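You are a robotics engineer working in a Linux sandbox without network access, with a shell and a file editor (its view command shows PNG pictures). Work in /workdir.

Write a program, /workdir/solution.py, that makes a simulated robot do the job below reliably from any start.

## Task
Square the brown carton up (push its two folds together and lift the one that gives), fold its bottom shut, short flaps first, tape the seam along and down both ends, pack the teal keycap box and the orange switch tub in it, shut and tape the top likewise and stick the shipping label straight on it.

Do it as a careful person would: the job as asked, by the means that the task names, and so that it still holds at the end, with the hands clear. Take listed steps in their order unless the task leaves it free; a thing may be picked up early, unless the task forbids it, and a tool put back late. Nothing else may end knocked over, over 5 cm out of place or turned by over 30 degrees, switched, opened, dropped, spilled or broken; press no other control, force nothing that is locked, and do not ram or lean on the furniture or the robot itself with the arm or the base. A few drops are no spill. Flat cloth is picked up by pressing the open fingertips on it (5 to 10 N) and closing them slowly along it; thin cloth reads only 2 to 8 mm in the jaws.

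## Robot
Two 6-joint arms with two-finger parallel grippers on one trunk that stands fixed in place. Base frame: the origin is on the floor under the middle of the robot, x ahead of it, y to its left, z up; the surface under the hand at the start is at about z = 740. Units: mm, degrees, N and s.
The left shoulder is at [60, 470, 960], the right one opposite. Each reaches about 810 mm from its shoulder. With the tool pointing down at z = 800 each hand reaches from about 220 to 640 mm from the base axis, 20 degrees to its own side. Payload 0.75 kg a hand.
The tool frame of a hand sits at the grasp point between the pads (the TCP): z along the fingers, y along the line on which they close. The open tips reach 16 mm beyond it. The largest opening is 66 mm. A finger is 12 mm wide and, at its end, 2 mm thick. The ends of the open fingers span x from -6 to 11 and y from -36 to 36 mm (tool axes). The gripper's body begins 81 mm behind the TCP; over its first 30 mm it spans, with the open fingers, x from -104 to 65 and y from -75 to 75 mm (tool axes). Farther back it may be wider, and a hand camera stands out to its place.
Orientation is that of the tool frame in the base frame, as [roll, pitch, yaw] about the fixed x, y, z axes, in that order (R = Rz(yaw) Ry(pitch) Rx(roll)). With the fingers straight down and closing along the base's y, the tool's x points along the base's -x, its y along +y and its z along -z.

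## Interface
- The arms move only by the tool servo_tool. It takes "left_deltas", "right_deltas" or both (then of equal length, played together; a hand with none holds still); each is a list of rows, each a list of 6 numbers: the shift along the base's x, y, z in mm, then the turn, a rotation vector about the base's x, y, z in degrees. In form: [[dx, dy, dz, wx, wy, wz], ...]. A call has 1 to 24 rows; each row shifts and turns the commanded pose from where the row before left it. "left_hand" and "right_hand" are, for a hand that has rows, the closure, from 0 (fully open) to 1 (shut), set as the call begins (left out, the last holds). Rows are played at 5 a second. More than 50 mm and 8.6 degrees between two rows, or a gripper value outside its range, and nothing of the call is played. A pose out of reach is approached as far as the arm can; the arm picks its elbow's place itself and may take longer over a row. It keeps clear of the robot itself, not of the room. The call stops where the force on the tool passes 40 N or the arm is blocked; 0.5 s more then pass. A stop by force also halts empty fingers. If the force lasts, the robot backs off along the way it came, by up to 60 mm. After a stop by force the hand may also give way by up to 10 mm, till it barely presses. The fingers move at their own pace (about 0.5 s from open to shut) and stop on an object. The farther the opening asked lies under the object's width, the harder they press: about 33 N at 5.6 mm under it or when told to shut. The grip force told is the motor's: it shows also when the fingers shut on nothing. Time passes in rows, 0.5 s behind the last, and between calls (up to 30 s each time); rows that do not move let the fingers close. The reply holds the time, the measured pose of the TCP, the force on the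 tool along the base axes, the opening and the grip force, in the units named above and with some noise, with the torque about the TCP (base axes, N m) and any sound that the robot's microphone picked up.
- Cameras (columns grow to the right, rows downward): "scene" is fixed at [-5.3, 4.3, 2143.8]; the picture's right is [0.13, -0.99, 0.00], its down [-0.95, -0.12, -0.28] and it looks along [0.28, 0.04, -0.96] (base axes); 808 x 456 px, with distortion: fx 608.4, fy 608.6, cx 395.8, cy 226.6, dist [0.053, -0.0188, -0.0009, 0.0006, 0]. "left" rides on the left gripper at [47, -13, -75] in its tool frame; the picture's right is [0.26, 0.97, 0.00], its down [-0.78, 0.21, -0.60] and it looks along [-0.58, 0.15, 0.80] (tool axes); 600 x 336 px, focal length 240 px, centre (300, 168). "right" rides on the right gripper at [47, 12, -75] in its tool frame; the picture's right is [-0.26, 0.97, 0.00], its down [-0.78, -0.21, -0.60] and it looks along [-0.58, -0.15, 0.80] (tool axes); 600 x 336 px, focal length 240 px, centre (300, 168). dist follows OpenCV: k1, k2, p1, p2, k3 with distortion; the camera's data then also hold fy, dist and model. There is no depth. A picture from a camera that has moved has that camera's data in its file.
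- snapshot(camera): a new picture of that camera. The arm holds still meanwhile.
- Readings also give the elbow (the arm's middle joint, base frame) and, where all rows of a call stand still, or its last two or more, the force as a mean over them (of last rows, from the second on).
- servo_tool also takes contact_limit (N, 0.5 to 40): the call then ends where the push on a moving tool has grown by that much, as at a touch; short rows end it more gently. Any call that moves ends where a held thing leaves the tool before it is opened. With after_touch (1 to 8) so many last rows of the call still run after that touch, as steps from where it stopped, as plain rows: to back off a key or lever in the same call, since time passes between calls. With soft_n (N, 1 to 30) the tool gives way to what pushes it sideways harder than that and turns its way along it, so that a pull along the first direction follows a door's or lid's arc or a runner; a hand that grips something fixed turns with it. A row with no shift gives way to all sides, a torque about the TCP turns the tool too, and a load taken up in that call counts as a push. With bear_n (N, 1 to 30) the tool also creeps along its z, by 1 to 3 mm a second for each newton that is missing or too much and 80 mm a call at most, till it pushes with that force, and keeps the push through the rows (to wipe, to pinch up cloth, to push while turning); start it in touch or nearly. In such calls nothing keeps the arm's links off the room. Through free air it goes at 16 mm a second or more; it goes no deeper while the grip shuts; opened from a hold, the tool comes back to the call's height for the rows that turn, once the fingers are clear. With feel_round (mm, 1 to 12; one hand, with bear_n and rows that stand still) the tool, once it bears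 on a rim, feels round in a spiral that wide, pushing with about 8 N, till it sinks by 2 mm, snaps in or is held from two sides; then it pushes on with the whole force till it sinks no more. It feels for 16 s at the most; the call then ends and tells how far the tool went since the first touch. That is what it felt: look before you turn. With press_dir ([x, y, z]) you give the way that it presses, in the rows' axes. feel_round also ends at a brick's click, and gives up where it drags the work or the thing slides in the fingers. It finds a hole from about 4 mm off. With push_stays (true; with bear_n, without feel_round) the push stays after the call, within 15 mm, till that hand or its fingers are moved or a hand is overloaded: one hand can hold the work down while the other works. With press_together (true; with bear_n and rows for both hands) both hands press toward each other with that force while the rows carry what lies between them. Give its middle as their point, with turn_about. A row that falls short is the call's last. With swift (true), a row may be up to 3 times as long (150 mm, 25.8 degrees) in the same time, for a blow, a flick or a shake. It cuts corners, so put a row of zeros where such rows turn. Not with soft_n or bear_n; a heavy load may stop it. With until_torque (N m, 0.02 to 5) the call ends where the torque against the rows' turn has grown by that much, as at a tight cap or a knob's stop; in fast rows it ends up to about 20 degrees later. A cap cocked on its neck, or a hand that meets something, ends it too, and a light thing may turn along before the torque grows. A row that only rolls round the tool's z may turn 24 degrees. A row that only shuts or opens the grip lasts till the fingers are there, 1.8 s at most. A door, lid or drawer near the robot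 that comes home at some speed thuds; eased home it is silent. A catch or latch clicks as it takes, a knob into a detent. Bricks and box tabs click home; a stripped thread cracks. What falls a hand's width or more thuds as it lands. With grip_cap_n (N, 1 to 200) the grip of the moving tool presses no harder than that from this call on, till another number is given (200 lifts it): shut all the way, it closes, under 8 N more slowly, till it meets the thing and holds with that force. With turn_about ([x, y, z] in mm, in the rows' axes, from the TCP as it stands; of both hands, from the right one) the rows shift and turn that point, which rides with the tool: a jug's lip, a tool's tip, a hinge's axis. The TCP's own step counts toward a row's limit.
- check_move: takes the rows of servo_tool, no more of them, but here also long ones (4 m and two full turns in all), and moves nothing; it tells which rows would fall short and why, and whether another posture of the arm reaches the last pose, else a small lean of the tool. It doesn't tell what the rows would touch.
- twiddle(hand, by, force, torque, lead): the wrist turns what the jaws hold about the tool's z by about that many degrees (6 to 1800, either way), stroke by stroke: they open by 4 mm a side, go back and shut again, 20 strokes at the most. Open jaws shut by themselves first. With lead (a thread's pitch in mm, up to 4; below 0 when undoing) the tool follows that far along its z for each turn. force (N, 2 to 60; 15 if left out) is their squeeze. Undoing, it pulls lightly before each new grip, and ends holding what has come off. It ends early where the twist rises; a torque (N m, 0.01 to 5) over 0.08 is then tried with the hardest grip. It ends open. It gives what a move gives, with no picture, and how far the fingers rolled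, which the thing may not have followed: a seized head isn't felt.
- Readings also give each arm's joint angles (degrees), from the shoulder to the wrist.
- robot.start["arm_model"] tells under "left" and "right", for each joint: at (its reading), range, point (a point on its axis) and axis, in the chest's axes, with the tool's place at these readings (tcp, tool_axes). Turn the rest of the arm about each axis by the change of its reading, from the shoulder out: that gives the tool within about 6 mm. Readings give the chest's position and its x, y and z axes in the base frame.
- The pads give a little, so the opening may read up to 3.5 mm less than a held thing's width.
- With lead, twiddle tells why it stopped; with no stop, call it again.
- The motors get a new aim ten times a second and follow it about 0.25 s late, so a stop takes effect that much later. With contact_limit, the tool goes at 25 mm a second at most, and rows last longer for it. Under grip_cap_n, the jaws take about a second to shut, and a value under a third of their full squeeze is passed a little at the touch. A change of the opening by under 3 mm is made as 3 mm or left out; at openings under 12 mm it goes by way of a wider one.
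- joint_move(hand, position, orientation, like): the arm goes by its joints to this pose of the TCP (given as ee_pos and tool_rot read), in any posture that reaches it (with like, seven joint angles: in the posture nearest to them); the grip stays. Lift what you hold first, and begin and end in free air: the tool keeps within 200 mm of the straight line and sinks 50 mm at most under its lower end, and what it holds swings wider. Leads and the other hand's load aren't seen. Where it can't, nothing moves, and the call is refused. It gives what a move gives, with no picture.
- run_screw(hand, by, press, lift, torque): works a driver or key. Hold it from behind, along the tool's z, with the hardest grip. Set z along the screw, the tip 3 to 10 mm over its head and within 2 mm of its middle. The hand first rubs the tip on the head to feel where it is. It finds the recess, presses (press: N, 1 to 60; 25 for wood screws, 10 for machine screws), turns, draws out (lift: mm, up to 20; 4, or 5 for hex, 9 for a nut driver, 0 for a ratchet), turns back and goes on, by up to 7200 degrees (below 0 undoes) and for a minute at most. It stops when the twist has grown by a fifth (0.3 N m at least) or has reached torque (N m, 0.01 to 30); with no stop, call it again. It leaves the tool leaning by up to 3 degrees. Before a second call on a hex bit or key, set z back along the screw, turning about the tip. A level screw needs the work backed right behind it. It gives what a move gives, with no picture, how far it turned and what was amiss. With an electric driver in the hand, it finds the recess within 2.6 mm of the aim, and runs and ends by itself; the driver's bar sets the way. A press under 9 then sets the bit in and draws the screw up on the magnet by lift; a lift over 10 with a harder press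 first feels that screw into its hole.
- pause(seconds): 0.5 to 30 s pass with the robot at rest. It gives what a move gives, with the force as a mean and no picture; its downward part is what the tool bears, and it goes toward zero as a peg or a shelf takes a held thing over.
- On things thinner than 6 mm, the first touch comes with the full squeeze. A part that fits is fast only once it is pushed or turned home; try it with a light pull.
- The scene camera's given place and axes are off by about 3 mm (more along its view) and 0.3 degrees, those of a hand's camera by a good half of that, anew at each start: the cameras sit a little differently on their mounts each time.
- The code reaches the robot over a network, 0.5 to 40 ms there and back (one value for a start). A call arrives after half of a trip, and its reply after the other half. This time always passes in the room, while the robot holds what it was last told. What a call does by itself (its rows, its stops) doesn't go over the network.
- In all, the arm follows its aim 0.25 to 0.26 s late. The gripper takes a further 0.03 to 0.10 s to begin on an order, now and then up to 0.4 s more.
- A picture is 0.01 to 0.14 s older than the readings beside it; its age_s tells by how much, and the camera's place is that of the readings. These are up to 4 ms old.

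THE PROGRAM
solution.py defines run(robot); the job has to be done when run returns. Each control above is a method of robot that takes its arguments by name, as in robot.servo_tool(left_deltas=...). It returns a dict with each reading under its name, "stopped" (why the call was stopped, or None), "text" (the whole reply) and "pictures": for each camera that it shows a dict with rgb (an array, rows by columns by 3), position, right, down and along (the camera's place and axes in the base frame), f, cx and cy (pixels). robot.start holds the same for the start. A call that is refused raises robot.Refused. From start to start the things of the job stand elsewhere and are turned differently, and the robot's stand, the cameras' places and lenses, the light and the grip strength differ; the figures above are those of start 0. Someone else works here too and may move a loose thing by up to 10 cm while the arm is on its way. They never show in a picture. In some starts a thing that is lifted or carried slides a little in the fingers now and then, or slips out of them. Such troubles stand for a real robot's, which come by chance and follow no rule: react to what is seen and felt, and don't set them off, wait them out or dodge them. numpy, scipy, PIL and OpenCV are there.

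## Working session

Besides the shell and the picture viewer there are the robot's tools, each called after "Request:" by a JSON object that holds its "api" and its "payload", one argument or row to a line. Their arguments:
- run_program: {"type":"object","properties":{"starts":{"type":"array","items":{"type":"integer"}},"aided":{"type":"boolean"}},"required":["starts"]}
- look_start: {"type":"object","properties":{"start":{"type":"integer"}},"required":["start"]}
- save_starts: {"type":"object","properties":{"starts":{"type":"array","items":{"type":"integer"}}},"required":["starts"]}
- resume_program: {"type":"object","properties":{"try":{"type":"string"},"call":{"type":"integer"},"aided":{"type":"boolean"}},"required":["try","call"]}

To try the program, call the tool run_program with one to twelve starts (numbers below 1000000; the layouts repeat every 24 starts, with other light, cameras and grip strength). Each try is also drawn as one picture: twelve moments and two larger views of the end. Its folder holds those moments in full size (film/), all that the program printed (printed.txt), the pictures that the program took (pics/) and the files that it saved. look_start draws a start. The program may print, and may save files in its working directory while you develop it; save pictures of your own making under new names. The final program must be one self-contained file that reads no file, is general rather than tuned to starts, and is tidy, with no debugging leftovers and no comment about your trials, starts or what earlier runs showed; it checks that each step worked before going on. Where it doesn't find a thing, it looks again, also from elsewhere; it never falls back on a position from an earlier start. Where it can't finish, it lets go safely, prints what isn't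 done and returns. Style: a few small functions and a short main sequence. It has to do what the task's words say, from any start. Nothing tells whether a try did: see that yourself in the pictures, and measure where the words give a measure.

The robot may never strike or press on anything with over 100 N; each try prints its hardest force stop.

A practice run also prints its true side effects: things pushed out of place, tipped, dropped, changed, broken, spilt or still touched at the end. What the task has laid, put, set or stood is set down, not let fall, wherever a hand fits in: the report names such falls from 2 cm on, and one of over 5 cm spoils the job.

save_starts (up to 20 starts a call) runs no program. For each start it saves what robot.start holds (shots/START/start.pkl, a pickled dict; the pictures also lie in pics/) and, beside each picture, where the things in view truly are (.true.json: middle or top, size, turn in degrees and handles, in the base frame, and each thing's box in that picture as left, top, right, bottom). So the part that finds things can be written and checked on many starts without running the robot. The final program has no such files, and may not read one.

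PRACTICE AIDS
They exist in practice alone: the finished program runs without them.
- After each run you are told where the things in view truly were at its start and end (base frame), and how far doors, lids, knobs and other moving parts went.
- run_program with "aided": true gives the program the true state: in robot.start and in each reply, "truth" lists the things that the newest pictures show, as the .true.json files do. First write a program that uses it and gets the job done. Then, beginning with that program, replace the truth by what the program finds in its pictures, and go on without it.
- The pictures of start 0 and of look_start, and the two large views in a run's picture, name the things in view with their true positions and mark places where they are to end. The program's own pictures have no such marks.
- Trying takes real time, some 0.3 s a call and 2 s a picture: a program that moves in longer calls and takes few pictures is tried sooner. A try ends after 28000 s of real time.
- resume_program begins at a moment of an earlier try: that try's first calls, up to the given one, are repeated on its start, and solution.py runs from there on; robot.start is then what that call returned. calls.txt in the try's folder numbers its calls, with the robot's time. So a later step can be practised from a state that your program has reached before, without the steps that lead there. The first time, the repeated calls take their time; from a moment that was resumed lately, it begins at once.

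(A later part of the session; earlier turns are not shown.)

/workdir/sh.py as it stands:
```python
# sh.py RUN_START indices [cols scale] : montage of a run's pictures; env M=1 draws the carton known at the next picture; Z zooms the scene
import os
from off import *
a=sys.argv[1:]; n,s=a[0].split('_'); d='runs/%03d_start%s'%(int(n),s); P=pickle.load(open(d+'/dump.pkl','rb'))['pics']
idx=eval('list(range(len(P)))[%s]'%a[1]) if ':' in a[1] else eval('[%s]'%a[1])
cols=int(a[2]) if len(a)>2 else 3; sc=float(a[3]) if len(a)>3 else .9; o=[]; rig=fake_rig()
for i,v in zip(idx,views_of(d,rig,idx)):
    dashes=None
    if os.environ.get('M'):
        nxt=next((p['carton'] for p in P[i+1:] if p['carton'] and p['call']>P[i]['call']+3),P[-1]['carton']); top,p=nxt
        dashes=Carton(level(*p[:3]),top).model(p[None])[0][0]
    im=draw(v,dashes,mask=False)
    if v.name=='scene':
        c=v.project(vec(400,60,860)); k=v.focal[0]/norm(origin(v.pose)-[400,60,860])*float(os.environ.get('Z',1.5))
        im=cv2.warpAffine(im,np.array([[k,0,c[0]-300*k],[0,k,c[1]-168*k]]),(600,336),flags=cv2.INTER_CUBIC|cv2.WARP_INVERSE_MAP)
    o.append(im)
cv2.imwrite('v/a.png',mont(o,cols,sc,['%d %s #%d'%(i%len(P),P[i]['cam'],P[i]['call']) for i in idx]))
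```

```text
truly, at the end (base frame, mm): brown carton middle [329.0, 120.0, 787.0], turned 44.0 degrees; shipping label middle [367.0, 84.0, 835.0], turned -48.0 degrees; sticker roll middle [366.0, -500.0, 752.0], turned 90.0 degrees; blue tape gun middle [442.0, 490.0, 769.0], turned 13.0 degrees; brown carton front top flap middle [356.0, 92.0, 833.0], turned to 90.1 degrees (shut 90.0, open 0.0); teal t-shirt middle [550.0, -755.0, 742.0], its own corners (two of the hem, then the upper outer ends) [[281.0, -586.0, 742.0], [300.0, -950.0, 743.0], [691.0, -1022.0, 743.0], [662.0, -474.0, 743.0]], the middle of its top edge [774.0, -743.0, 742.0], 100% lying open; brown carton right top flap middle [434.0, 112.0, 829.0], turned to 89.8 degrees (shut 90.0, open 0.0); brown carton right wall middle [461.0, 139.0, 787.0], turned to 88.8 degrees (shut 90.0, open 0.0)
truly, parts that move: brown carton right bottom flap turns from 90 (shut) to 0 (open) degrees: -0 at the start, -0 to 106.3 on the way, 89.7 at the end; brown carton back bottom flap turns from 90 (shut) to 0 (open) degrees: 0 at the start, -0.9 to 90.3 on the way, 89.9 at the end; brown carton back wall turns from 90 (shut) to 0 (open) degrees: 178 at the start, 89 to 178 on the way, 91.2 at the end; brown carton back top flap turns from 90 (shut) to 0 (open) degrees: 0 at the start, -77.3 to 90.3 on the way, 90.1 at the end; brown carton left bottom flap turns from 90 (shut) to 0 (open) degrees: 0 at the start, 0 to 111.8 on the way, 89.7 at the end; brown carton front bottom flap turns from 90 (shut) to 0 (open) degrees: 0 at the start, -4.1 to 90.3 on the way, 89.9 at the end; brown carton left wall turns from 90 (shut) to 0 (open) degrees: 2 at the start, 2 to 91.1 on the way, 88.8 at the end; brown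 carton left top flap turns from 90 (shut) to 0 (open) degrees: 0 at the start, 0 to 106.6 on the way, 89.8 at the end

start 112: the program ran to its end; ended at 1072 s after 656 calls; force stops 0; side effects: none; picture: runs/110_start112/film.png
truly, at the start (base frame, mm): teal keycap box middle [484.0, -77.0, 756.0], turned 62.0 degrees; brown carton inside top [403.0, 291.0, 818.0], turned -98.0 degrees; shipping label middle [642.0, -112.0, 815.0], turned -105.0 degrees; brown carton left wall middle [447.0, 315.0, 748.0], turned to 2.0 degrees (shut 90.0, open 0.0); brown carton left bottom flap middle [368.0, 327.0, 748.0], turned to 0.0 degrees (shut 90.0, open 0.0); brown carton left top flap middle [526.0, 304.0, 748.0], turned to 0.0 degrees (shut 90.0, open 0.0); brown carton front bottom flap middle [359.0, 298.0, 742.0], turned to 0.0 degrees (shut 90.0, open 0.0); brown carton front top flap middle [525.0, 273.0, 742.0], turned to 0.0 degrees (shut 90.0, open 0.0); sticker roll middle [416.0, -500.0, 752.0], turned 90.0 degrees; blue tape gun middle [481.0, 506.0, 769.0], turned 9.0 degrees; brown carton back wall middle [421.0, 137.0, 751.0], turned to 178.0 degrees (shut 90.0, open 0.0); brown carton back bottom flap middle [338.0, 149.0, 751.0], turned to 0.0 degrees (shut 90.0, open 0.0); brown carton back top flap middle [504.0, 125.0, 751.0], turned to 0.0 degrees (shut 90.0, open 0.0); brown carton right wall middle [416.0, 107.0, 744.0], turned to 2.0 degrees (shut 90.0, open 0.0); teal t-shirt middle [600.0, -755.0, 742.0], its own corners (two of the hem, then the upper outer ends) [[331.0, -586.0, 742.0], [350.0, -950.0, 743.0], [741.0, -1022.0, 743.0], [712.0, -474.0, 743.0]], the middle of its top edge [824.0, -743.0,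 742.0], 100% lying open; brown carton right bottom flap middle [337.0, 119.0, 744.0], turned to -0.0 degrees (shut 90.0, open 0.0)
truly, at the end (base frame, mm): brown carton middle [359.0, 112.0, 788.0], turned 26.0 degrees; teal keycap box middle [410.0, -4.0, 763.0], turned -154.0 degrees; brown carton inside top [392.0, 43.0, 748.0], turned 26.0 degrees; orange switch tub middle [376.0, 71.0, 775.0], turned 107.0 degrees; shipping label middle [642.0, -112.0, 815.0], turned -105.0 degrees; brown carton front top flap middle [359.0, 112.0, 871.0], turned to 0.4 degrees (shut 90.0, open 0.0); brown carton right top flap middle [461.0, 75.0, 850.0], turned to 57.2 degrees (shut 90.0, open 0.0); brown carton back top flap middle [427.0, -25.0, 871.0], turned to 1.2 degrees (shut 90.0, open 0.0); brown carton left top flap middle [325.0, 10.0, 852.0], turned to 53.6 degrees (shut 90.0, open 0.0); brown carton right wall middle [489.0, 89.0, 788.0], turned to 89.4 degrees (shut 90.0, open 0.0); brown carton back wall middle [427.0, -26.0, 787.0], turned to 90.6 degrees (shut 90.0, open 0.0); brown carton left wall middle [297.0, -4.0, 788.0], turned to 89.4 degrees (shut 90.0, open 0.0); brown carton front bottom flap middle [376.0, 78.0, 742.0], turned to 89.9 degrees (shut 90.0, open 0.0); brown carton right bottom flap middle [455.0, 73.0, 746.0], turned to 89.7 degrees (shut 90.0, open 0.0); brown carton back bottom flap middle [410.0, 8.0, 742.0], turned to 89.9 degrees (shut 90.0, open 0.0); brown carton left bottom flap middle [331.0, 13.0, 746.0], turned to 89.7 degrees (shut 90.0, open 0.0)
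truly, parts that move: brown carton left wall turns from 90 (shut) to 0 (open) degrees: 2 at the start, 2 to 91.4 on the way, 89.4 at the end; brown carton left bottom flap turns from 90 (shut) to 0 (open) degrees: 0 at the start, 0 to 111.9 on the way, 89.7 at the end; brown carton left top flap turns from 90 (shut) to 0 (open) degrees: 0 at the start, 0 to 102 on the way, 53.6 at the end; brown carton front bottom flap turns from 90 (shut) to 0 (open) degrees: 0 at the start, -5.5 to 90.3 on the way, 89.9 at the end; brown carton front top flap turns from 90 (shut) to 0 (open) degrees: 0 at the start, -80.5 to 19.1 on the way, 0.4 at the end; brown carton back wall turns from 90 (shut) to 0 (open) degrees: 178 at the start, 88.6 to 178 on the way, 90.6 at the end; brown carton back bottom flap turns from 90 (shut) to 0 (open) degrees: 0 at the start, -1 to 90.3 on the way, 89.9 at the end; brown carton back top flap turns from 90 (shut) to 0 (open) degrees: 0 at the start, -75.7 to 39.9 on the way, 1.2 at the end
a move fell short: stopped in row 3 (right hand): the held thing left the tool: trying again
a flap is stuck: trying again
a flap is stuck: trying again
a flap is stuck: trying again
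a flap is stuck: trying again

start 113: the program ran to its end; ended at 1264 s after 779 calls; force stops 0; side effects: none; picture: runs/110_start113/film.png
truly, at the start (base frame, mm): teal keycap box middle [444.0, -55.0, 756.0], turned 119.0 degrees; brown carton inside top [487.0, 404.0, 818.0], turned -116.0 degrees; orange switch tub middle [290.0, 111.0, 771.0], turned 81.0 degrees; shipping label middle [597.0, 91.0, 815.0], turned -55.0 degrees; brown carton left bottom flap middle [464.0, 449.0, 748.0], turned to 0.0 degrees (shut 90.0, open 0.0); brown carton front bottom flap middle [447.0, 423.0, 742.0], turned to 0.0 degrees (shut 90.0, open 0.0); brown carton back bottom flap middle [381.0, 289.0, 751.0], turned to 0.0 degrees (shut 90.0, open 0.0); brown carton left wall middle [536.0, 413.0, 748.0], turned to 2.0 degrees (shut 90.0, open 0.0); brown carton right bottom flap middle [371.0, 260.0, 744.0], turned to -0.0 degrees (shut 90.0, open 0.0); brown carton right wall middle [442.0, 225.0, 744.0], turned to 2.0 degrees (shut 90.0, open 0.0); brown carton back wall middle [456.0, 252.0, 751.0], turned to 178.0 degrees (shut 90.0, open 0.0); blue tape gun middle [526.0, 642.0, 769.0], turned 1.0 degrees; brown carton right top flap middle [514.0, 189.0, 744.0], turned to -0.0 degrees (shut 90.0, open 0.0); brown carton left top flap middle [607.0, 378.0, 748.0], turned to 0.0 degrees (shut 90.0, open 0.0); brown carton front top flap middle [597.0, 349.0, 742.0], turned to 0.0 degrees (shut 90.0, open 0.0); brown carton back top flap middle [531.0, 215.0, 751.0], turned to 0.0 degrees (shut 90.0, open 0.0)
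truly, at the end (base frame, mm): brown carton middle [327.0, 105.0, 787.0], turned 43.0 degrees; shipping label middle [355.0, 62.0, 835.0], turned -46.0 degrees; teal t-shirt middle [550.0, -605.0, 742.0], its own corners (two of the hem, then the upper outer ends) [[281.0, -436.0, 742.0], [300.0, -800.0, 743.0], [691.0, -872.0, 743.0], [662.0, -324.0, 743.0]], the middle of its top edge [774.0, -593.0, 742.0], 100% lying open; blue tape gun middle [526.0, 636.0, 769.0], turned 0.0 degrees; brown carton front top flap middle [353.0, 77.0, 833.0], turned to 90.2 degrees (shut 90.0, open 0.0); brown carton right top flap middle [431.0, 97.0, 829.0], turned to 89.9 degrees (shut 90.0, open 0.0); brown carton right wall middle [458.0, 123.0, 787.0], turned to 88.7 degrees (shut 90.0, open 0.0)
truly, parts that move: brown carton left bottom flap turns from 90 (shut) to 0 (open) degrees: 0 at the start, 0 to 107.8 on the way, 89.7 at the end; brown carton front bottom flap turns from 90 (shut) to 0 (open) degrees: 0 at the start, -5.2 to 90.3 on the way, 89.9 at the end; brown carton back bottom flap turns from 90 (shut) to 0 (open) degrees: 0 at the start, -0.5 to 90.3 on the way, 90.1 at the end; brown carton left wall turns from 90 (shut) to 0 (open) degrees: 2 at the start, 2 to 91.6 on the way, 88.7 at the end; brown carton right bottom flap turns from 90 (shut) to 0 (open) degrees: -0 at the start, -0 to 110.5 on the way, 89.7 at the end; brown carton right wall turns from 90 (shut) to 0 (open) degrees: 2 at the start, 2 to 91.6 on the way, 88.7 at the end; brown carton back wall turns from 90 (shut) to 0 (open) degrees: 178 at the start, 88.4 to 178 on the way, 91.3 at the end; brown carton right top flap turns from 90 (shut) to 0 (open) degrees: -0 at the start,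 -0.1 to 104.3 on the way, 89.9 at the end

start 114: the program ran to its end; ended at 1272 s after 810 calls; force stops 0; side effects: none; picture: runs/110_start114/film.png
truly, at the start (base frame, mm): teal keycap box middle [400.0, -98.0, 756.0], turned 60.0 degrees; brown carton inside top [525.0, 336.0, 818.0], turned -169.0 degrees; orange switch tub middle [465.0, 99.0, 771.0], turned -159.0 degrees; shipping label middle [593.0, 57.0, 815.0], turned -125.0 degrees; brown carton back bottom flap middle [369.0, 352.0, 751.0], turned to 0.0 degrees (shut 90.0, open 0.0); brown carton back wall middle [385.0, 269.0, 751.0], turned to 178.0 degrees (shut 90.0, open 0.0); brown carton back top flap middle [400.0, 187.0, 751.0], turned to 0.0 degrees (shut 90.0, open 0.0); label feeder middle [620.0, 38.0, 777.0], turned -125.0 degrees; brown carton front bottom flap middle [516.0, 380.0, 742.0], turned to 0.0 degrees (shut 90.0, open 0.0); brown carton left bottom flap middle [547.0, 381.0, 748.0], turned to 0.0 degrees (shut 90.0, open 0.0); brown carton left wall middle [562.0, 303.0, 748.0], turned to 2.0 degrees (shut 90.0, open 0.0); brown carton front top flap middle [547.0, 215.0, 742.0], turned to 0.0 degrees (shut 90.0, open 0.0); brown carton left top flap middle [576.0, 224.0, 748.0], turned to 0.0 degrees (shut 90.0, open 0.0); blue tape gun middle [529.0, 584.0, 769.0], turned 17.0 degrees; sticker roll middle [366.0, -400.0, 752.0], turned 90.0 degrees
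truly, at the end (base frame, mm): brown carton middle [288.0, 215.0, 787.0], turned 56.0 degrees; shipping label middle [324.0, 184.0, 835.0], turned -35.0 degrees; sticker roll middle [366.0, -400.0, 752.0], turned 90.0 degrees; brown carton right top flap middle [391.0, 229.0, 829.0], turned to 89.8 degrees (shut 90.0, open 0.0); brown carton front top flap middle [319.0, 193.0, 833.0], turned to 90.1 degrees (shut 90.0, open 0.0); brown carton right wall middle [412.0, 260.0, 787.0], turned to 89.0 degrees (shut 90.0, open 0.0); brown carton back top flap middle [384.0, 152.0, 833.0], turned to 90.1 degrees (shut 90.0, open 0.0); teal t-shirt middle [550.0, -655.0, 742.0], its own corners (two of the hem, then the upper outer ends) [[281.0, -486.0, 742.0], [300.0, -850.0, 743.0], [691.0, -922.0, 743.0], [662.0, -374.0, 743.0]], the middle of its top edge [774.0, -643.0, 742.0], 100% lying open; brown carton left top flap middle [312.0, 116.0, 829.0], turned to 89.8 degrees (shut 90.0, open 0.0); blue tape gun middle [530.0, 592.0, 769.0], turned 25.0 degrees; badge tub middle [346.0, -905.0, 760.0], turned -90.0 degrees; brown carton back wall middle [416.0, 130.0, 787.0], turned to 91.0 degrees (shut 90.0, open 0.0); brown carton left wall middle [291.0, 84.0, 787.0], turned to 89.0 degrees (shut 90.0, open 0.0)
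truly, parts that move: brown carton back bottom flap turns from 90 (shut) to 0 (open) degrees: 0 at the start, -0.8 to 90.3 on the way, 90 at the end; brown carton back wall turns from 90 (shut) to 0 (open) degrees: 178 at the start, 88.7 to 178 on the way, 91 at the end; brown carton back top flap turns from 90 (shut) to 0 (open) degrees: 0 at the start, -78.8 to 90.3 on the way, 90.1 at the end; brown carton front bottom flap turns from 90 (shut) to 0 (open) degrees: 0 at the start, -3.7 to 90.3 on the way, 90 at the end; brown carton left bottom flap turns from 90 (shut) to 0 (open) degrees: 0 at the start, 0 to 108.8 on the way, 89.7 at the end; brown carton left wall turns from 90 (shut) to 0 (open) degrees: 2 at the start, 2 to 91.3 on the way, 89 at the end; brown carton front top flap turns from 90 (shut) to 0 (open) degrees: 0 at the start, -80.3 to 90.3 on the way, 90.1 at the end; brown carton left top flap turns from 90 (shut) to 0 (open) degrees: 0 at the start, 0 to 107.4 on the way, 89.8 at the end

start 115: the program ran to its end; ended at 1412 s after 903 calls; force stops 0; side effects: none; picture: runs/110_start115/film.png
truly, at the start (base frame, mm): teal keycap box middle [389.0, -135.0, 756.0], turned 84.0 degrees; brown carton inside top [560.0, 311.0, 818.0], turned 177.0 degrees; orange switch tub middle [480.0, -195.0, 771.0], turned -23.0 degrees; shipping label middle [604.0, -105.0, 815.0], turned -90.0 degrees; brown carton back top flap middle [404.0, 196.0, 751.0], turned to 0.0 degrees (shut 90.0, open 0.0); brown carton right top flap middle [374.0, 202.0, 744.0], turned to -0.0 degrees (shut 90.0, open 0.0); brown carton back wall middle [408.0, 280.0, 751.0], turned to 178.0 degrees (shut 90.0, open 0.0); brown carton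 back bottom flap middle [413.0, 364.0, 751.0], turned to 0.0 degrees (shut 90.0, open 0.0); sticker roll middle [416.0, -500.0, 752.0], turned 90.0 degrees; brown carton front top flap middle [553.0, 188.0, 742.0], turned to 0.0 degrees (shut 90.0, open 0.0); brown carton left top flap middle [584.0, 190.0, 748.0], turned to 0.0 degrees (shut 90.0, open 0.0); brown carton left wall middle [588.0, 270.0, 748.0], turned to 2.0 degrees (shut 90.0, open 0.0); brown carton front bottom flap middle [563.0, 355.0, 742.0], turned to 0.0 degrees (shut 90.0, open 0.0); teal t-shirt middle [600.0, -755.0, 742.0], its own corners (two of the hem, then the upper outer ends) [[331.0, -586.0, 742.0], [350.0, -950.0, 743.0], [741.0, -1022.0, 743.0], [712.0, -474.0, 743.0]], the middle of its top edge [824.0, -743.0, 742.0], 100% lying open; brown carton left bottom flap middle [592.0, 350.0, 748.0], turned to 0.0 degrees (shut 90.0, open 0.0); blue tape gun middle [480.0, 489.0, 769.0], turned 10.0 degrees
truly, at the end (base frame, mm): brown carton middle [336.0, 135.0, 787.0], turned 42.0 degrees; shipping label middle [362.0, 90.0, 835.0], turned -47.0 degrees; sticker roll middle [416.0, -500.0, 752.0], turned 90.0 degrees; blue tape gun middle [480.0, 491.0, 769.0], turned 11.0 degrees; brown carton front top flap middle [361.0, 107.0, 833.0], turned to 90.2 degrees (shut 90.0, open 0.0); brown carton right top flap middle [440.0, 124.0, 829.0], turned to 89.9 degrees (shut 90.0, open 0.0); brown carton right wall middle [468.0, 150.0, 787.0], turned to 88.7 degrees (shut 90.0, open 0.0); teal t-shirt middle [600.0, -755.0, 742.0], its own corners (two of the hem, then the upper outer ends) [[331.0, -586.0, 742.0], [350.0, -950.0, 743.0], [741.0, -1022.0, 743.0], [712.0, -474.0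, 743.0]], the middle of its top edge [824.0, -743.0, 742.0], 100% lying open
truly, parts that move: brown carton back top flap turns from 90 (shut) to 0 (open) degrees: 0 at the start, -77.2 to 90.3 on the way, 90.1 at the end; brown carton right top flap turns from 90 (shut) to 0 (open) degrees: -0 at the start, -0.1 to 106.5 on the way, 89.9 at the end; brown carton back wall turns from 90 (shut) to 0 (open) degrees: 178 at the start, 87.9 to 178 on the way, 91.3 at the end; brown carton back bottom flap turns from 90 (shut) to 0 (open) degrees: 0 at the start, -0.9 to 90.3 on the way, 90.1 at the end; brown carton front top flap turns from 90 (shut) to 0 (open) degrees: 0 at the start, -77.7 to 90.3 on the way, 90.2 at the end; brown carton left top flap turns from 90 (shut) to 0 (open) degrees: 0 at the start, 0 to 101.9 on the way, 89.9 at the end; brown carton left wall turns from 90 (shut) to 0 (open) degrees: 2 at the start, 2 to 92.1 on the way, 88.7 at the end; brown carton front bottom flap turns from 90 (shut) to 0 (open) degrees: 0 at the start, -6.9 to 90.3 on the way, 89.9 at the end
the tape does not catch on the carton: trying again

start 116: the program ran to its end; ended at 1186 s after 765 calls; force stops 0; side effects: none; picture: runs/110_start116/film.png
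truly, at the start (base frame, mm): teal keycap box middle [423.0, -168.0, 756.0], turned 127.0 degrees; brown carton inside top [456.0, 270.0, 818.0], turned -90.0 degrees; orange switch tub middle [459.0, -53.0, 771.0], turned -77.0 degrees; shipping label middle [604.0, -105.0, 815.0], turned -90.0 degrees; brown carton back bottom flap middle [412.0, 120.0, 751.0], turned to 0.0 degrees (shut 90.0, open 0.0); brown carton front bottom flap middle [412.0, 270.0, 742.0], turned to 0.0 degrees (shut 90.0, open 0.0); brown carton left bottom flap middle [416.0, 300.0, 748.0], turned to 0.0 degrees (shut 90.0, open 0.0); brown carton back wall middle [496.0, 120.0, 751.0], turned to 178.0 degrees (shut 90.0, open 0.0); brown carton left wall middle [496.0, 300.0, 748.0], turned to 2.0 degrees (shut 90.0, open 0.0); label feeder middle [637.0, -105.0, 777.0], turned -90.0 degrees; brown carton back top flap middle [580.0, 120.0, 751.0], turned to 0.0 degrees (shut 90.0, open 0.0); brown carton left top flap middle [576.0, 300.0, 748.0], turned to 0.0 degrees (shut 90.0, open 0.0); brown carton front top flap middle [580.0, 270.0, 742.0], turned to 0.0 degrees (shut 90.0, open 0.0); blue tape gun middle [480.0, 489.0, 769.0], turned 10.0 degrees
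truly, at the end (base frame, mm): brown carton middle [340.0, 119.0, 787.0], turned 41.0 degrees; shipping label middle [372.0, 80.0, 835.0], turned -49.0 degrees; sticker roll middle [416.0, -500.0, 752.0], turned 90.0 degrees; blue tape gun middle [488.0, 494.0, 769.0], turned 17.0 degrees; brown carton front top flap middle [366.0, 90.0, 833.0], turned to 90.2 degrees (shut 90.0, open 0.0); brown carton right top flap middle [444.0, 107.0, 829.0], turned to 89.9 degrees (shut 90.0, open 0.0); brown carton right wall middle [473.0, 133.0, 787.0], turned to 88.6 degrees (shut 90.0, open 0.0); teal t-shirt middle [600.0, -755.0, 742.0], its own corners (two of the hem, then the upper outer ends) [[331.0, -586.0, 742.0], [350.0, -950.0, 743.0], [741.0, -1022.0, 743.0], [712.0, -474.0, 743.0]], the middle of its top edge [824.0, -743.0, 742.0], 100% lying open
truly, parts that move: brown carton back bottom flap turns from 90 (shut) to 0 (open) degrees: 0 at the start, -0.6 to 90.3 on the way, 90 at the end; brown carton front bottom flap turns from 90 (shut) to 0 (open) degrees: 0 at the start, -5.3 to 90.3 on the way, 90 at the end; brown carton left bottom flap turns from 90 (shut) to 0 (open) degrees: 0 at the start, 0 to 108.7 on the way, 89.7 at the end; brown carton back wall turns from 90 (shut) to 0 (open) degrees: 178 at the start, 87.3 to 178 on the way, 91.4 at the end; brown carton left wall turns from 90 (shut) to 0 (open) degrees: 2 at the start, 2 to 92.7 on the way, 88.6 at the end; brown carton back top flap turns from 90 (shut) to 0 (open) degrees: 0 at the start, -77.9 to 90.3 on the way, 90.1 at the end; brown carton left top flap turns from 90 (shut) to 0 (open) degrees: 0 at the start, 0 to 103.7 on the way, 89.9 at the end; brown carton front top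 flap turns from 90 (shut) to 0 (open) degrees: 0 at the start, -80.5 to 90.3 on the way, 90.2 at the end

start 117: the program ran to its end; ended at 1301 s after 784 calls; force stops 0; side effects: none; picture: runs/110_start117/film.png
truly, at the start (base frame, mm): teal keycap box middle [306.0, -192.0, 756.0], turned -114.0 degrees; brown carton inside top [318.0, 178.0, 818.0], turned -104.0 degrees; orange switch tub middle [571.0, 59.0, 771.0], turned -167.0 degrees; shipping label middle [496.0, -121.0, 815.0], turned -106.0 degrees; brown carton left wall middle [364.0, 197.0, 748.0], turned to 2.0 degrees (shut 90.0, open 0.0); brown carton left top flap middle [442.0, 178.0, 748.0], turned to 0.0 degrees (shut 90.0, open 0.0); brown carton left bottom flap middle [286.0, 217.0, 748.0], turned to 0.0 degrees (shut 90.0, open 0.0); brown carton front top flap middle [438.0, 148.0, 742.0], turned to 0.0 degrees (shut 90.0, open 0.0); brown carton front bottom flap middle [275.0, 188.0, 742.0], turned to 0.0 degrees (shut 90.0, open 0.0); brown carton back wall middle [320.0, 23.0, 751.0], turned to 178.0 degrees (shut 90.0, open 0.0); brown carton right bottom flap middle [235.0, 13.0, 744.0], turned to -0.0 degrees (shut 90.0, open 0.0); brown carton back top flap middle [402.0, 2.0, 751.0], turned to 0.0 degrees (shut 90.0, open 0.0); brown carton back bottom flap middle [239.0, 43.0, 751.0], turned to 0.0 degrees (shut 90.0, open 0.0); label feeder middle [528.0, -130.0, 777.0], turned -106.0 degrees; blue tape gun middle [428.0, 496.0, 769.0], turned 15.0 degrees; carton leaflet middle [734.0, 209.0, 873.0], turned -93.0 degrees
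truly, at the end (base frame, mm): brown carton middle [295.0, 172.0, 787.0], turned 50.0 degrees; shipping label middle [336.0, 139.0, 835.0], turned -41.0 degrees; sticker roll middle [316.0, -500.0, 752.0], turned 90.0 degrees; blue tape gun middle [428.0, 498.0, 769.0], turned 18.0 degrees; brown carton right top flap middle [399.0, 177.0, 829.0], turned to 89.8 degrees (shut 90.0, open 0.0); brown carton front top flap middle [324.0, 148.0, 833.0], turned to 89.8 degrees (shut 90.0, open 0.0); brown carton right wall middle [423.0, 207.0, 787.0], turned to 88.8 degrees (shut 90.0, open 0.0); teal t-shirt middle [500.0, -755.0, 742.0], its own corners (two of the hem, then the upper outer ends) [[231.0, -586.0, 742.0], [250.0, -950.0, 743.0], [641.0, -1022.0, 743.0], [612.0, -474.0, 743.0]], the middle of its top edge [724.0, -743.0, 742.0], 100% lying open; brown carton back top flap middle [386.0, 101.0, 833.0], turned to 90.1 degrees (shut 90.0, open 0.0); brown carton left top flap middle [311.0, 72.0, 829.0], turned to 89.8 degrees (shut 90.0, open 0.0)
truly, parts that move: brown carton left wall turns from 90 (shut) to 0 (open) degrees: 2 at the start, 2 to 91.7 on the way, 88.8 at the end; brown carton left top flap turns from 90 (shut) to 0 (open) degrees: 0 at the start, 0 to 105.3 on the way, 89.8 at the end; brown carton left bottom flap turns from 90 (shut) to 0 (open) degrees: 0 at the start, 0 to 109.1 on the way, 89.7 at the end; brown carton front top flap turns from 90 (shut) to 0 (open) degrees: 0 at the start, -79.7 to 90.3 on the way, 89.8 at the end; brown carton front bottom flap turns from 90 (shut) to 0 (open) degrees: 0 at the start, -3.9 to 90.3 on the way, 89.9 at the end; brown carton back wall turns from 90 (shut) to 0 (open) degrees: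 178 at the start, 88.3 to 178 on the way, 91.2 at the end; brown carton right bottom flap turns from 90 (shut) to 0 (open) degrees: -0 at the start, -0 to 103.3 on the way, 89.7 at the end; brown carton back top flap turns from 90 (shut) to 0 (open) degrees: 0 at the start, -77.1 to 90.3 on the way, 90.1 at the end

start 118: the program ran to its end; ended at 1316 s after 826 calls; force stops 0; side effects: none; picture: runs/110_start118/film.png
truly, at the start (base frame, mm): teal keycap box middle [348.0, -174.0, 756.0], turned -177.0 degrees; brown carton inside top [407.0, 190.0, 818.0], turned -3.0 degrees; orange switch tub middle [312.0, 53.0, 771.0], turned -82.0 degrees; shipping label middle [550.0, -112.0, 815.0], turned -56.0 degrees; brown carton left top flap middle [382.0, 310.0, 748.0], turned to 0.0 degrees (shut 90.0, open 0.0); brown carton front top flap middle [413.0, 313.0, 742.0], turned to 0.0 degrees (shut 90.0, open 0.0); brown carton left wall middle [379.0, 231.0, 748.0], turned to 2.0 degrees (shut 90.0, open 0.0); brown carton left bottom flap middle [375.0, 151.0, 748.0], turned to 0.0 degrees (shut 90.0, open 0.0); brown carton front bottom flap middle [405.0, 145.0, 742.0], turned to 0.0 degrees (shut 90.0, open 0.0); brown carton back top flap middle [562.0, 306.0, 751.0], turned to 0.0 degrees (shut 90.0, open 0.0); label feeder middle [577.0, -93.0, 777.0], turned -56.0 degrees; brown carton back wall middle [559.0, 223.0, 751.0], turned to 178.0 degrees (shut 90.0, open 0.0); blue tape gun middle [490.0, 500.0, 769.0], turned 0.0 degrees; brown carton back bottom flap middle [555.0, 139.0, 751.0], turned to 0.0 degrees (shut 90.0, open 0.0); carton leaflet middle [796.0, 203.0, 873.0], turned -94.0 degrees
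truly, at the end (base frame, mm): brown carton middle [327.0, 119.0, 787.0], turned 45.0 degrees; shipping label middle [357.0, 77.0, 835.0], turned -47.0 degrees; sticker roll middle [366.0, -500.0, 752.0], turned 90.0 degrees; blue tape gun middle [494.0, 492.0, 769.0], turned -13.0 degrees; teal t-shirt middle [550.0, -755.0, 742.0], its own corners (two of the hem, then the upper outer ends) [[281.0, -586.0, 742.0], [300.0, -950.0, 743.0], [691.0, -1022.0, 743.0], [662.0, -474.0, 743.0]], the middle of its top edge [774.0, -743.0, 742.0], 100% lying open; brown carton right top flap middle [432.0, 113.0, 829.0], turned to 89.9 degrees (shut 90.0, open 0.0); brown carton front top flap middle [354.0, 92.0, 833.0], turned to 90.2 degrees (shut 90.0, open 0.0); brown carton right wall middle [458.0, 141.0, 787.0], turned to 88.9 degrees (shut 90.0, open 0.0)
truly, parts that move: brown carton left top flap turns from 90 (shut) to 0 (open) degrees: 0 at the start, 0 to 104.3 on the way, 89.9 at the end; brown carton front top flap turns from 90 (shut) to 0 (open) degrees: 0 at the start, -78.7 to 90.3 on the way, 90.2 at the end; brown carton left wall turns from 90 (shut) to 0 (open) degrees: 2 at the start, 2 to 91.6 on the way, 88.9 at the end; brown carton left bottom flap turns from 90 (shut) to 0 (open) degrees: 0 at the start, 0 to 108.2 on the way, 89.7 at the end; brown carton front bottom flap turns from 90 (shut) to 0 (open) degrees: 0 at the start, -6.3 to 90.3 on the way, 89.9 at the end; brown carton back top flap turns from 90 (shut) to 0 (open) degrees: 0 at the start, -72.1 to 90.3 on the way, 90.1 at the end; brown carton back wall turns from 90 (shut) to 0 (open) degrees: 178 at the start, 88.4 to 178 on the way, 91.1 at the end; brown carton back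 bottom flap turns from 90 (shut) to 0 (open) degrees: 0 at the start, -0.7 to 90.3 on the way, 89.9 at the end

start 119: the program ran to its end; ended at 1292 s after 791 calls; force stops 0; side effects: none; picture: runs/110_start119/film.png
truly, at the start (base frame, mm): teal keycap box middle [342.0, -166.0, 756.0], turned -14.0 degrees; brown carton inside top [506.0, 315.0, 818.0], turned -99.0 degrees; orange switch tub middle [433.0, 7.0, 771.0], turned 118.0 degrees; shipping label middle [617.0, -41.0, 815.0], turned -88.0 degrees; brown carton front bottom flap middle [463.0, 322.0, 742.0], turned to 0.0 degrees (shut 90.0, open 0.0); brown carton left bottom flap middle [471.0, 351.0, 748.0], turned to 0.0 degrees (shut 90.0, open 0.0); brown carton back bottom flap middle [441.0, 173.0, 751.0], turned to 0.0 degrees (shut 90.0, open 0.0); brown carton left wall middle [550.0, 339.0, 748.0], turned to 2.0 degrees (shut 90.0, open 0.0); brown carton back wall middle [523.0, 161.0, 751.0], turned to 178.0 degrees (shut 90.0, open 0.0); brown carton left top flap middle [629.0, 327.0, 748.0], turned to 0.0 degrees (shut 90.0, open 0.0); brown carton front top flap middle [629.0, 297.0, 742.0], turned to 0.0 degrees (shut 90.0, open 0.0); blue tape gun middle [480.0, 548.0, 769.0], turned 8.0 degrees; brown carton back top flap middle [606.0, 149.0, 751.0], turned to 0.0 degrees (shut 90.0, open 0.0); label feeder middle [650.0, -40.0, 777.0], turned -88.0 degrees
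truly, at the end (base frame, mm): brown carton middle [322.0, 118.0, 787.0], turned 47.0 degrees; shipping label middle [397.0, 47.0, 835.0], turned -43.0 degrees; sticker roll middle [366.0, -450.0, 752.0], turned 90.0 degrees; blue tape gun middle [491.0, 540.0, 769.0], turned -4.0 degrees; teal t-shirt middle [550.0, -704.0, 742.0], its own corners (two of the hem, then the upper outer ends) [[281.0, -536.0, 742.0], [301.0, -900.0, 743.0], [692.0, -972.0, 743.0], [663.0, -424.0, 743.0]], the middle of its top edge [774.0, -693.0, 742.0], 100% lying open; brown carton right top flap middle [427.0, 117.0, 829.0], turned to 89.9 degrees (shut 90.0, open 0.0); brown carton front top flap middle [350.0, 92.0, 833.0], turned to 90.2 degrees (shut 90.0, open 0.0); brown carton right wall middle [452.0, 145.0, 787.0], turned to 88.7 degrees (shut 90.0, open 0.0)
truly, parts that move: brown carton front bottom flap turns from 90 (shut) to 0 (open) degrees: 0 at the start, -3.4 to 90.3 on the way, 90 at the end; brown carton left bottom flap turns from 90 (shut) to 0 (open) degrees: 0 at the start, 0 to 112.6 on the way, 89.7 at the end; brown carton back bottom flap turns from 90 (shut) to 0 (open) degrees: 0 at the start, -0.9 to 90.3 on the way, 90 at the end; brown carton left wall turns from 90 (shut) to 0 (open) degrees: 2 at the start, 2 to 91.9 on the way, 88.7 at the end; brown carton back wall turns from 90 (shut) to 0 (open) degrees: 178 at the start, 88.1 to 178 on the way, 91.3 at the end; brown carton left top flap turns from 90 (shut) to 0 (open) degrees: 0 at the start, 0 to 106.5 on the way, 89.9 at the end; brown carton front top flap turns from 90 (shut) to 0 (open) degrees: 0 at the start, -82.4 to 90.3 on the way, 90.2 at the end; brown carton back top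 flap turns from 90 (shut) to 0 (open) degrees: 0 at the start, -78.7 to 90.3 on the way, 90.2 at the end
```

```bash
cd /workdir; grep -n -E "^(TROUBLE|carton|==|inside)" runs/110_start112/log.txt | tail -32 | cut -c1-170; n=$(grep -n "a flap is stuck" runs/110_start112/log.txt | head -1 | cut -d: -f1); awk -v n=$n 'NR>=n-42 && NR<=n' runs/110_start112/log.txt | grep -v -E "^ *plan|PIC" | cut -c1-170
```

```text
312:carton #249 P49 q0.35 [393  52  27   4  89   0  55  -1] 
358:carton #286 P52 q0.34 [395  53  23   4  86  52  86  44] 
360:== STAGE fold_flaps call 287 t 432 cpu 56 grip 20.8 MB 311
375:carton #298 P55 q0.34 [386  67  41  -2  86  49  84  46] 
431:carton #338 P67 q0.22 [390  63  46   0  90  90  90  90] 
530:carton #397 P72 q0.22 [391  64  45   0  90  90  90  90] 
533:== STAGE tape_seam call 398 t 628 cpu 78 grip 20.8 MB 311
549:carton #410 P75 q0.23 [390  33  11   0  90  90  90  90] 
571:carton #426 P78 q0.32 [391  31  11  -2  -1  -2   2   3] 
573:== STAGE turn_over call 427 t 699 cpu 92 grip 20.8 MB 311
590:carton #439 P81 q0.32 [391  51  27  -1  -2  -3   2   3] 
612:carton #455 P84 q0.31 [392  52  27   0   0 -41  -1 -40] 
650:carton #482 P94 q0.30 [392  50  27   1  -1 -43  -2 -39] 
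670:carton #499 P96 q0.31 [391  52  27   0  -1 -42   0 -39] 
671:inside keycap box [np.int64(5440), np.int64(0)]
694:carton #515 P102 q0.31 [392  49  27   1  -2 -44   0 -39] 
708:carton #526 P104 q0.31 [391  52  27   0   0 -42   0 -39] 
709:inside switch tub [np.int64(7168), np.int64(2032)]
711:== STAGE fill call 527 t 814 cpu 109 grip 20.8 MB 311
732:carton #543 P107 q0.35 [392  52  27   0  60 -41  54 -40] 
754:carton #559 P110 q0.36 [388  52  26   0  60 -12  55  -9] 
776:TROUBLE fold_flaps a flap is stuck #576 [('crease_long_flaps', 1817), ('press_flat', 1804)]
792:carton #589 P113 q0.35 [353 195  14   0  57  -2  55   0] 
809:carton #601 P116 q0.33 [392  48  26   1  60   3  55   1] 
817:TROUBLE fold_flaps a flap is stuck #605 [('crease_long_flaps', 1816), ('lead_long_flap', 1787)]
830:carton #615 P119 q0.34 [392  49  26   1  60   3  55   0] 
838:TROUBLE fold_flaps a flap is stuck #619 [('crease_long_flaps', 1816), ('lead_long_flap', 1787)]
851:carton #629 P122 q0.35 [391  46  27   1  60   1  55   1] 
859:TROUBLE fold_flaps a flap is stuck #633 [('crease_long_flaps', 1816), ('lead_long_flap', 1787)]
872:carton #643 P125 q0.34 [390  46  27   1  59   1  54   1] 
883:TROUBLE fold_flaps a flap is stuck #650 [('crease_long_flaps', 1816), ('lead_long_flap', 1787)]
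887:TROUBLE run a flap is stuck #653 [('crease_long_flaps', 1816), ('lead_long_flap', 1787)]
 #544 push_flaps:1750 l[348 229 903] e[ 2  2 -2] F[0 0 2] w65.8    
 #545 push_flaps:1750 r[502 -93 910] e[ 4 -1  1] F[-9 -6  0] w66.0    
 #546 push_flaps:1751 l[348 228 855] e[ 1  3 -2] F[1 0 2] w65.8 r[501 -93 861] e[ 4 -2  1] F[1 0 3] w66.0    
 #547 push_flaps:1753 l[356 211 872] e[ 2  2 -2] F[-2  2 -1] w65.5 r[485 -68 877] e[-3  6  0] F[ 0  0 -4] w65.8    
 #548 push_flaps:1753 l[362 198 884] e[ 3 -1  1] F[-6  4  0] w65.2 r[474 -54 887] e[-10  11   2] F[ 0 -1 -4] w65.5    
 #549 push_flaps:1753 l[368 187 890] e[2 0 0] F[-6  6  0] w65.2 r[468 -41 900] e[-10  13   9] F[-8 -9 -2] w65.5    
 #550 push_flaps:1753 l[373 176 891] e[ 1  1 -1] F[-6  6  0] w65.0 r[462 -33 894] e[-10   8   0] F[ -8 -12  -1] w65.2    
 #551 push_flaps:1753 l[380 173 891] e[ 3  8 -1] F[-9 12  3] w63.8 r[465 -34 890] e[-1 -3 -4] F[ -6 -15  -1] w64.0    
 #552 push_flaps:1754    
 #553 push_flaps:1754 l[366 190 941] e[ 2  0 -1] F[ 0  0 -3] w65.8 r[480 -56 946] e[1 1 1] F[ 0 -1 -3] w66.0    
 #554 views_of_carton:1069 l[ 367  222 1080] e[ 2  1 -3] F[ 0  0 -5] w65.8    
 #555 views_of_carton:1069 r[ 364 -115 1088] e[0 1 3] F[6 6 4] w66.0    
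 #556 views_of_carton:1069    
carton #559 P110 q0.36 [388  52  26   0  60 -12  55  -9] 
site folding_scores:1854 [388.3  52.3] 26 margins [13] score 10 here 10
 #560 lead_long_flap:1785 l[459 102 937] e[ 3  2 -1] F[-7  5 -1] w0.0    
 #561 lead_long_flap:1785 r[398 -77 964] e[ 40 -32  20] F[3 5 0] w56.0    
 #562 lead_long_flap:1785 r[358 -44 945] e[0 1 2] F[3 5 0] w56.0    
 #563 lead_long_flap:1786 r[358 -45 944] e[0 0 0] F[ 2  5 -1] w56.0    
 #564 lead_long_flap:1787 l[443  95 861] e[4 3 0] F[2 0 3] w0.0 r[359 -46 872] e[ 1 -1  0] F[1 0 3] w56.0    
 #565 lead_long_flap:1787 l[440  93 842] e[3 3 0] F[2 0 4] w0.0 r[360 -50 855] e[0 0 2] F[0 1 2] w56.2    
 #566 lead_long_flap:1789 r[357 -43 852] e[ 1 -2  0] F[-1 -6  4] w56.0    
 #567 lead_long_flap:1790 r[355 -42 850] e[-1 -1 -2] F[ 0 -4  2] w3.5    
 #568 lead_long_flap:1794 r[355 -39 849] e[ 2 -4  3] F[ 0 -6  2] w3.8    
 #569 lead_long_flap:1794 r[355 -36 848] e[ 2 -2  1] F[ 0 -5  5] w4.2    
 #570 lead_long_flap:1794 r[354 -33 847] e[1 1 0] F[-1 -7  4] w4.5    
 #571 lead_long_flap:1795 l[439  93 946] e[ 2  2 -2] F[ 2  0 -4] w0.0    
 #572 press_flat:1802 l[357 206 933] e[ 1  2 -3] F[ 6 -4 -1] w66.0    
 #573 press_flat:1803 l[356 206 885] e[ 0  4 -1] F[0 0 2] w66.0    
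 #574 press_flat:1804 l[373 177 891] e[ 2  4 -2] F[-6  6  0] w65.5    
 #575 press_flat:1804 l[390 162 890] e[ 9 10  1] F[-6 11  4] w64.5    
 #576 press_flat:1804 l[406 150 883] e[16 16  7] F[-5 14 11] w64.2    
TROUBLE fold_flaps a flap is stuck #576 [('crease_long_flaps', 1817), ('press_flat', 1804)]
```

```bash
cd /workdir; awk 'NR>=777 && NR<=845' runs/110_start112/log.txt | grep -v -E "^ *plan|PIC|views_of" | cut -c1-170; python3 sh.py 110_112 109,110,112,113,115,116 3 .85
```

```text
 #577 withdraw:1119 l[407 149 882] e[17 15  6] F[-3 12 11] w64.5    
 #578 withdraw:1119 r[368 -47 856] e[ 16 -13   9] F[ -3 -11  14] w35.5    
 #579 draw_back:1110 l[403 175 945] e[-19 -14 -14] F[ -3  -7 -13] w66.0    
 #580 draw_back:1110 r[333 -25 877] e[ 57  -6 -19] F[0 0 1] w39.0  STOP stopped in row 4 (right hand): the held thing left the tool; the commanded pose is now the measure
 #581 draw_back:1110 r[301 -28 950] e[17 -8 -2] F[  5   0 -11] w39.0    
carton #589 P113 q0.35 [353 195  14   0  57  -2  55   0] 
site folding_scores:1854 [390.  50.] 26 margins [12] score 10 here -1035
 #590 swivel:1594 l[313 256 925] e[-19 -17 -18] F[ 4 -2  0] w40.0    
 #591 swivel:1595 l[314 254 856] e[-20 -17 -18] F[0 1 2] w40.0    
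 #592 swivel:1596 l[314 254 855] e[-20 -16 -19] F[3 0 2] w2.8    
 #593 swivel:1597 l[337 106 856] e[-18 -14 -18] F[-5  6  0] w2.5    
 #594 swivel:1598 l[336 104 856] e[-19 -16 -18] F[-2  5  0] w29.5    
 #595 swivel:1599 l[335 106 925] e[-19 -16 -19] F[ 0  0 -4] w29.5    
carton #601 P116 q0.33 [392  48  26   1  60   3  55   1] 
site folding_scores:1854 [390.  50.] 26 margins [12] score 10 here 9
 #602 lead_long_flap:1785 l[435  79 921] e[-22 -16 -18] F[-6  6 -1] w0.0    
 #603 lead_long_flap:1785 r[391 -82 957] e[ 32 -35  14] F[0 0 2] w56.0    
 #604 lead_long_flap:1785 r[359 -47 942] e[ 0  0 -1] F[1 2 2] w56.0    
 #605 lead_long_flap:1787 l[424  72 846] e[-16 -15 -16] F[2 0 4] w0.0 r[359 -46 873] e[0 1 3] F[1 1 4] w56.0    
TROUBLE fold_flaps a flap is stuck #605 [('crease_long_flaps', 1816), ('lead_long_flap', 1787)]
 #606 withdraw:1119 r[358 -47 870] e[-2  0 -1] F[-1 -3  2] w66.0    
 #607 draw_back:1110 l[399  79 912] e[-24 -17 -20] F[ 7 -7  0] w0.0    
 #608 draw_back:1110 r[295 -76 928] e[0 0 0] F[ 2  5 -2] w66.0    
carton #615 P119 q0.34 [392  49  26   1  60   3  55   0] 
site folding_scores:1854 [390.  50.] 26 margins [12] score 10 here 9
 #616 lead_long_flap:1785 l[436  79 921] e[-20 -17 -18] F[-7  6  0] w0.0    
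 #617 lead_long_flap:1785 r[392 -83 958] e[ 33 -36  15] F[1 0 2] w56.0    
 #618 lead_long_flap:1785 r[360 -48 943] e[ 1 -1  1] F[0 1 2] w56.0    
 #619 lead_long_flap:1787 l[423  72 844] e[-16 -15 -17] F[2 0 4] w0.0 r[357 -46 871] e[-2  1  1] F[0 0 3] w56.0    
TROUBLE fold_flaps a flap is stuck #619 [('crease_long_flaps', 1816), ('lead_long_flap', 1787)]
 #620 withdraw:1119 r[357 -47 871] e[-2  0  0] F[-1 -3  3] w66.0    
 #621 draw_back:1110 l[399  78 911] e[-23 -17 -20] F[ 7 -7 -1] w0.0    
 #622 draw_back:1110 r[296 -77 929] e[0 0 1] F[ 3  6 -2] w66.0    
```

View /workdir/v/a.png

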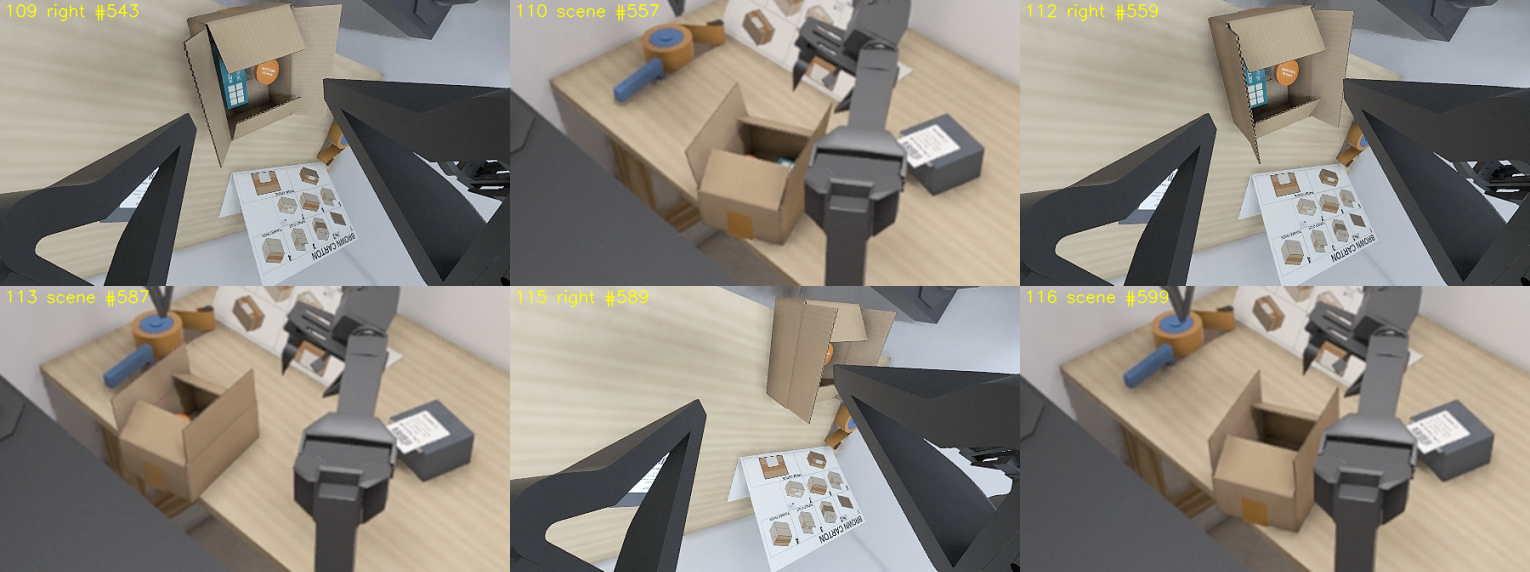

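```bash
cd /workdir; sed -n '/^def route/,$p' s2/c_plan.py; grep -h -o "STOP.*" runs/1[01]*/log.txt | sed -E 's/row [0-9]+/row/' | cut -c1-150 | sort | uniq -c | sort -rn | head; grep -n adrift s2/*.py | cut -c1-140
```

```text
def route(rig, arm, goal, opening):
    """Postures on a short and clear way to a posture, and the gap by which that way is worse than its ends."""
    blocks = surroundings(rig) + arm_blocks(rig.other(arm)) + (rig.carton.blocks() if rig.carton else [])
    spheres = np.r_[hand_spheres(arm, opening), arm.held, [(2, -opening / 2, 10, 7), (2, opening / 2, 10, 7)]]
    start, ends = arm.posture, forward(arm.side, np.array([arm.posture, goal]))
    wanted = min(20, gaps(arm, np.array([start, goal]), spheres, blocks).min() - 1)
    for count, lift, stray in ((1, 0, 0), (30, 120, 0), (60, 220, 12), (150, 280, 30)):
        chance = np.random.default_rng(count)
        lifted = arm.joints(shifted(ends, chance.uniform((-.3, -.3, 0), (.3, .3, 1), (count, 2, 3)) * lift))
        middle = lifted.mean(1) + chance.normal(0, stray, (count, 6)) * vec(1, 1, 1, .5, .5, .5)
        ways = np.stack(np.broadcast_arrays(start, lifted[:, 0], middle, lifted[:, 1], goal), 1)
        q = np.linspace(ways[:, :-1], ways[:, 1:], 9 if lift else 16)
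        clear = gaps(arm, q, spheres, blocks)
        reached = arm.room(q[..., 1:, :]).min((0, 2)) > min(3, arm.room(np.array([start, goal])).min() - 1)
        reached &= q[..., 2].min((0, 2)) > min(start[2], goal[2], 45) - 3
        worst = np.where(reached, clear.min((0, 2)) - wanted, -99)
        cost = np.abs(np.diff(ways, axis=1)).sum(1) @ vec(1, 1, 1, 1, 1, .3) / 20 + np.maximum(25 - clear, 0).mean((0, 2))
        best = (cost - 20 * np.minimum(worst, 0)).argmin()
        if worst[best] >= 0:
            break
    return ways[best, 1:] if lift else [goal], min(worst[best], 0) + max(wanted - 4, 0)


def travel(rig, goals, opening=None):
    """Bring each arm in turn to its pose, round whatever is in the way, and set the fingers meanwhile."""
    waiting = list(goals)
    for _ in range(2 * len(goals)):
        arm = waiting.pop(0)
        width = opening[arm] if isinstance(opening, dict) else opening
        way, margin = route(rig, arm, arm.joints(goals[arm]), max(width or 0, arm.opening))
        route_note(arm, way, margin)  # DEV
        if margin < -6 or waiting and gaps(arm, way[-1], hand_spheres(arm, OPEN), arm_blocks(waiting[0])) < 10:
            waiting.append(arm)
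            continue
        arm.trim = np.zeros(6)
        rig.follow({arm: list(forward(arm.side, np.array(way)))}, by_joints=True, step=40, turn=7.5,
                   grips=None if width is None else {arm: width})
        if arm.adrift:
            rig.jump(arm, arm.posture)
        if not waiting:
            return
    raise Failed(f"the {waiting[0].name} arm finds no clear way")
      3 STOP stopped in row (right hand): the held thing left the tool; the commanded pose is now the measured one  
      3 STOP stopped in row (right hand): the force on the tool passed its limit at 40 N (the readings are from after the stop); th  bw=178
      3 STOP stopped in row (left hand): the force on the tool passed its limit at 40 N (the readings are from after the stop); the  C332,87,-133 
      2 STOP stopped in row (left hand): the force on the tool passed its limit at 40 N (the readings are from after the stop); the  bw=178
      1 STOP stopped in row (right hand): the held thing left the tool; the commanded pose is now the measured one  bw=178
      1 STOP stopped in row (right hand): the held thing left the tool; the commanded pose is now the measured one  C546,309,-99 
      1 STOP stopped in row (right hand): the held thing left the tool; the commanded pose is now the measured one  C337,86,46 btf=90 bw=91 ftf=90 ltf=90 lw=8
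      1 STOP stopped in row (right hand): the held thing left the tool; the commanded pose is now the measured one  C325,129,4 bbf=89 btf=9 bw=92 fbf=89 ftf=-
      1 STOP stopped in row (right hand): the force on the tool passed its limit at 40 N (the readings are from after the stop); th  C384,192,-25 bw=178
      1 STOP stopped in row (right hand): the force on the tool passed its limit at 40 N (the readings are from after the stop); th  C339,92,44 btf=90 bw=91 f
s2/b_arm.py:23:        self.push, self.adrift = np.zeros(3), False
s2/b_arm.py:128:                    arm.command, arm.aim, arm.push, arm.adrift = arm.reading, arm.q, np.zeros(3), True
s2/b_arm.py:177:        arm.aim, arm.command, arm.adrift = posture - arm.offsets, command, False
s2/c_plan.py:152:        if arm.adrift:
```

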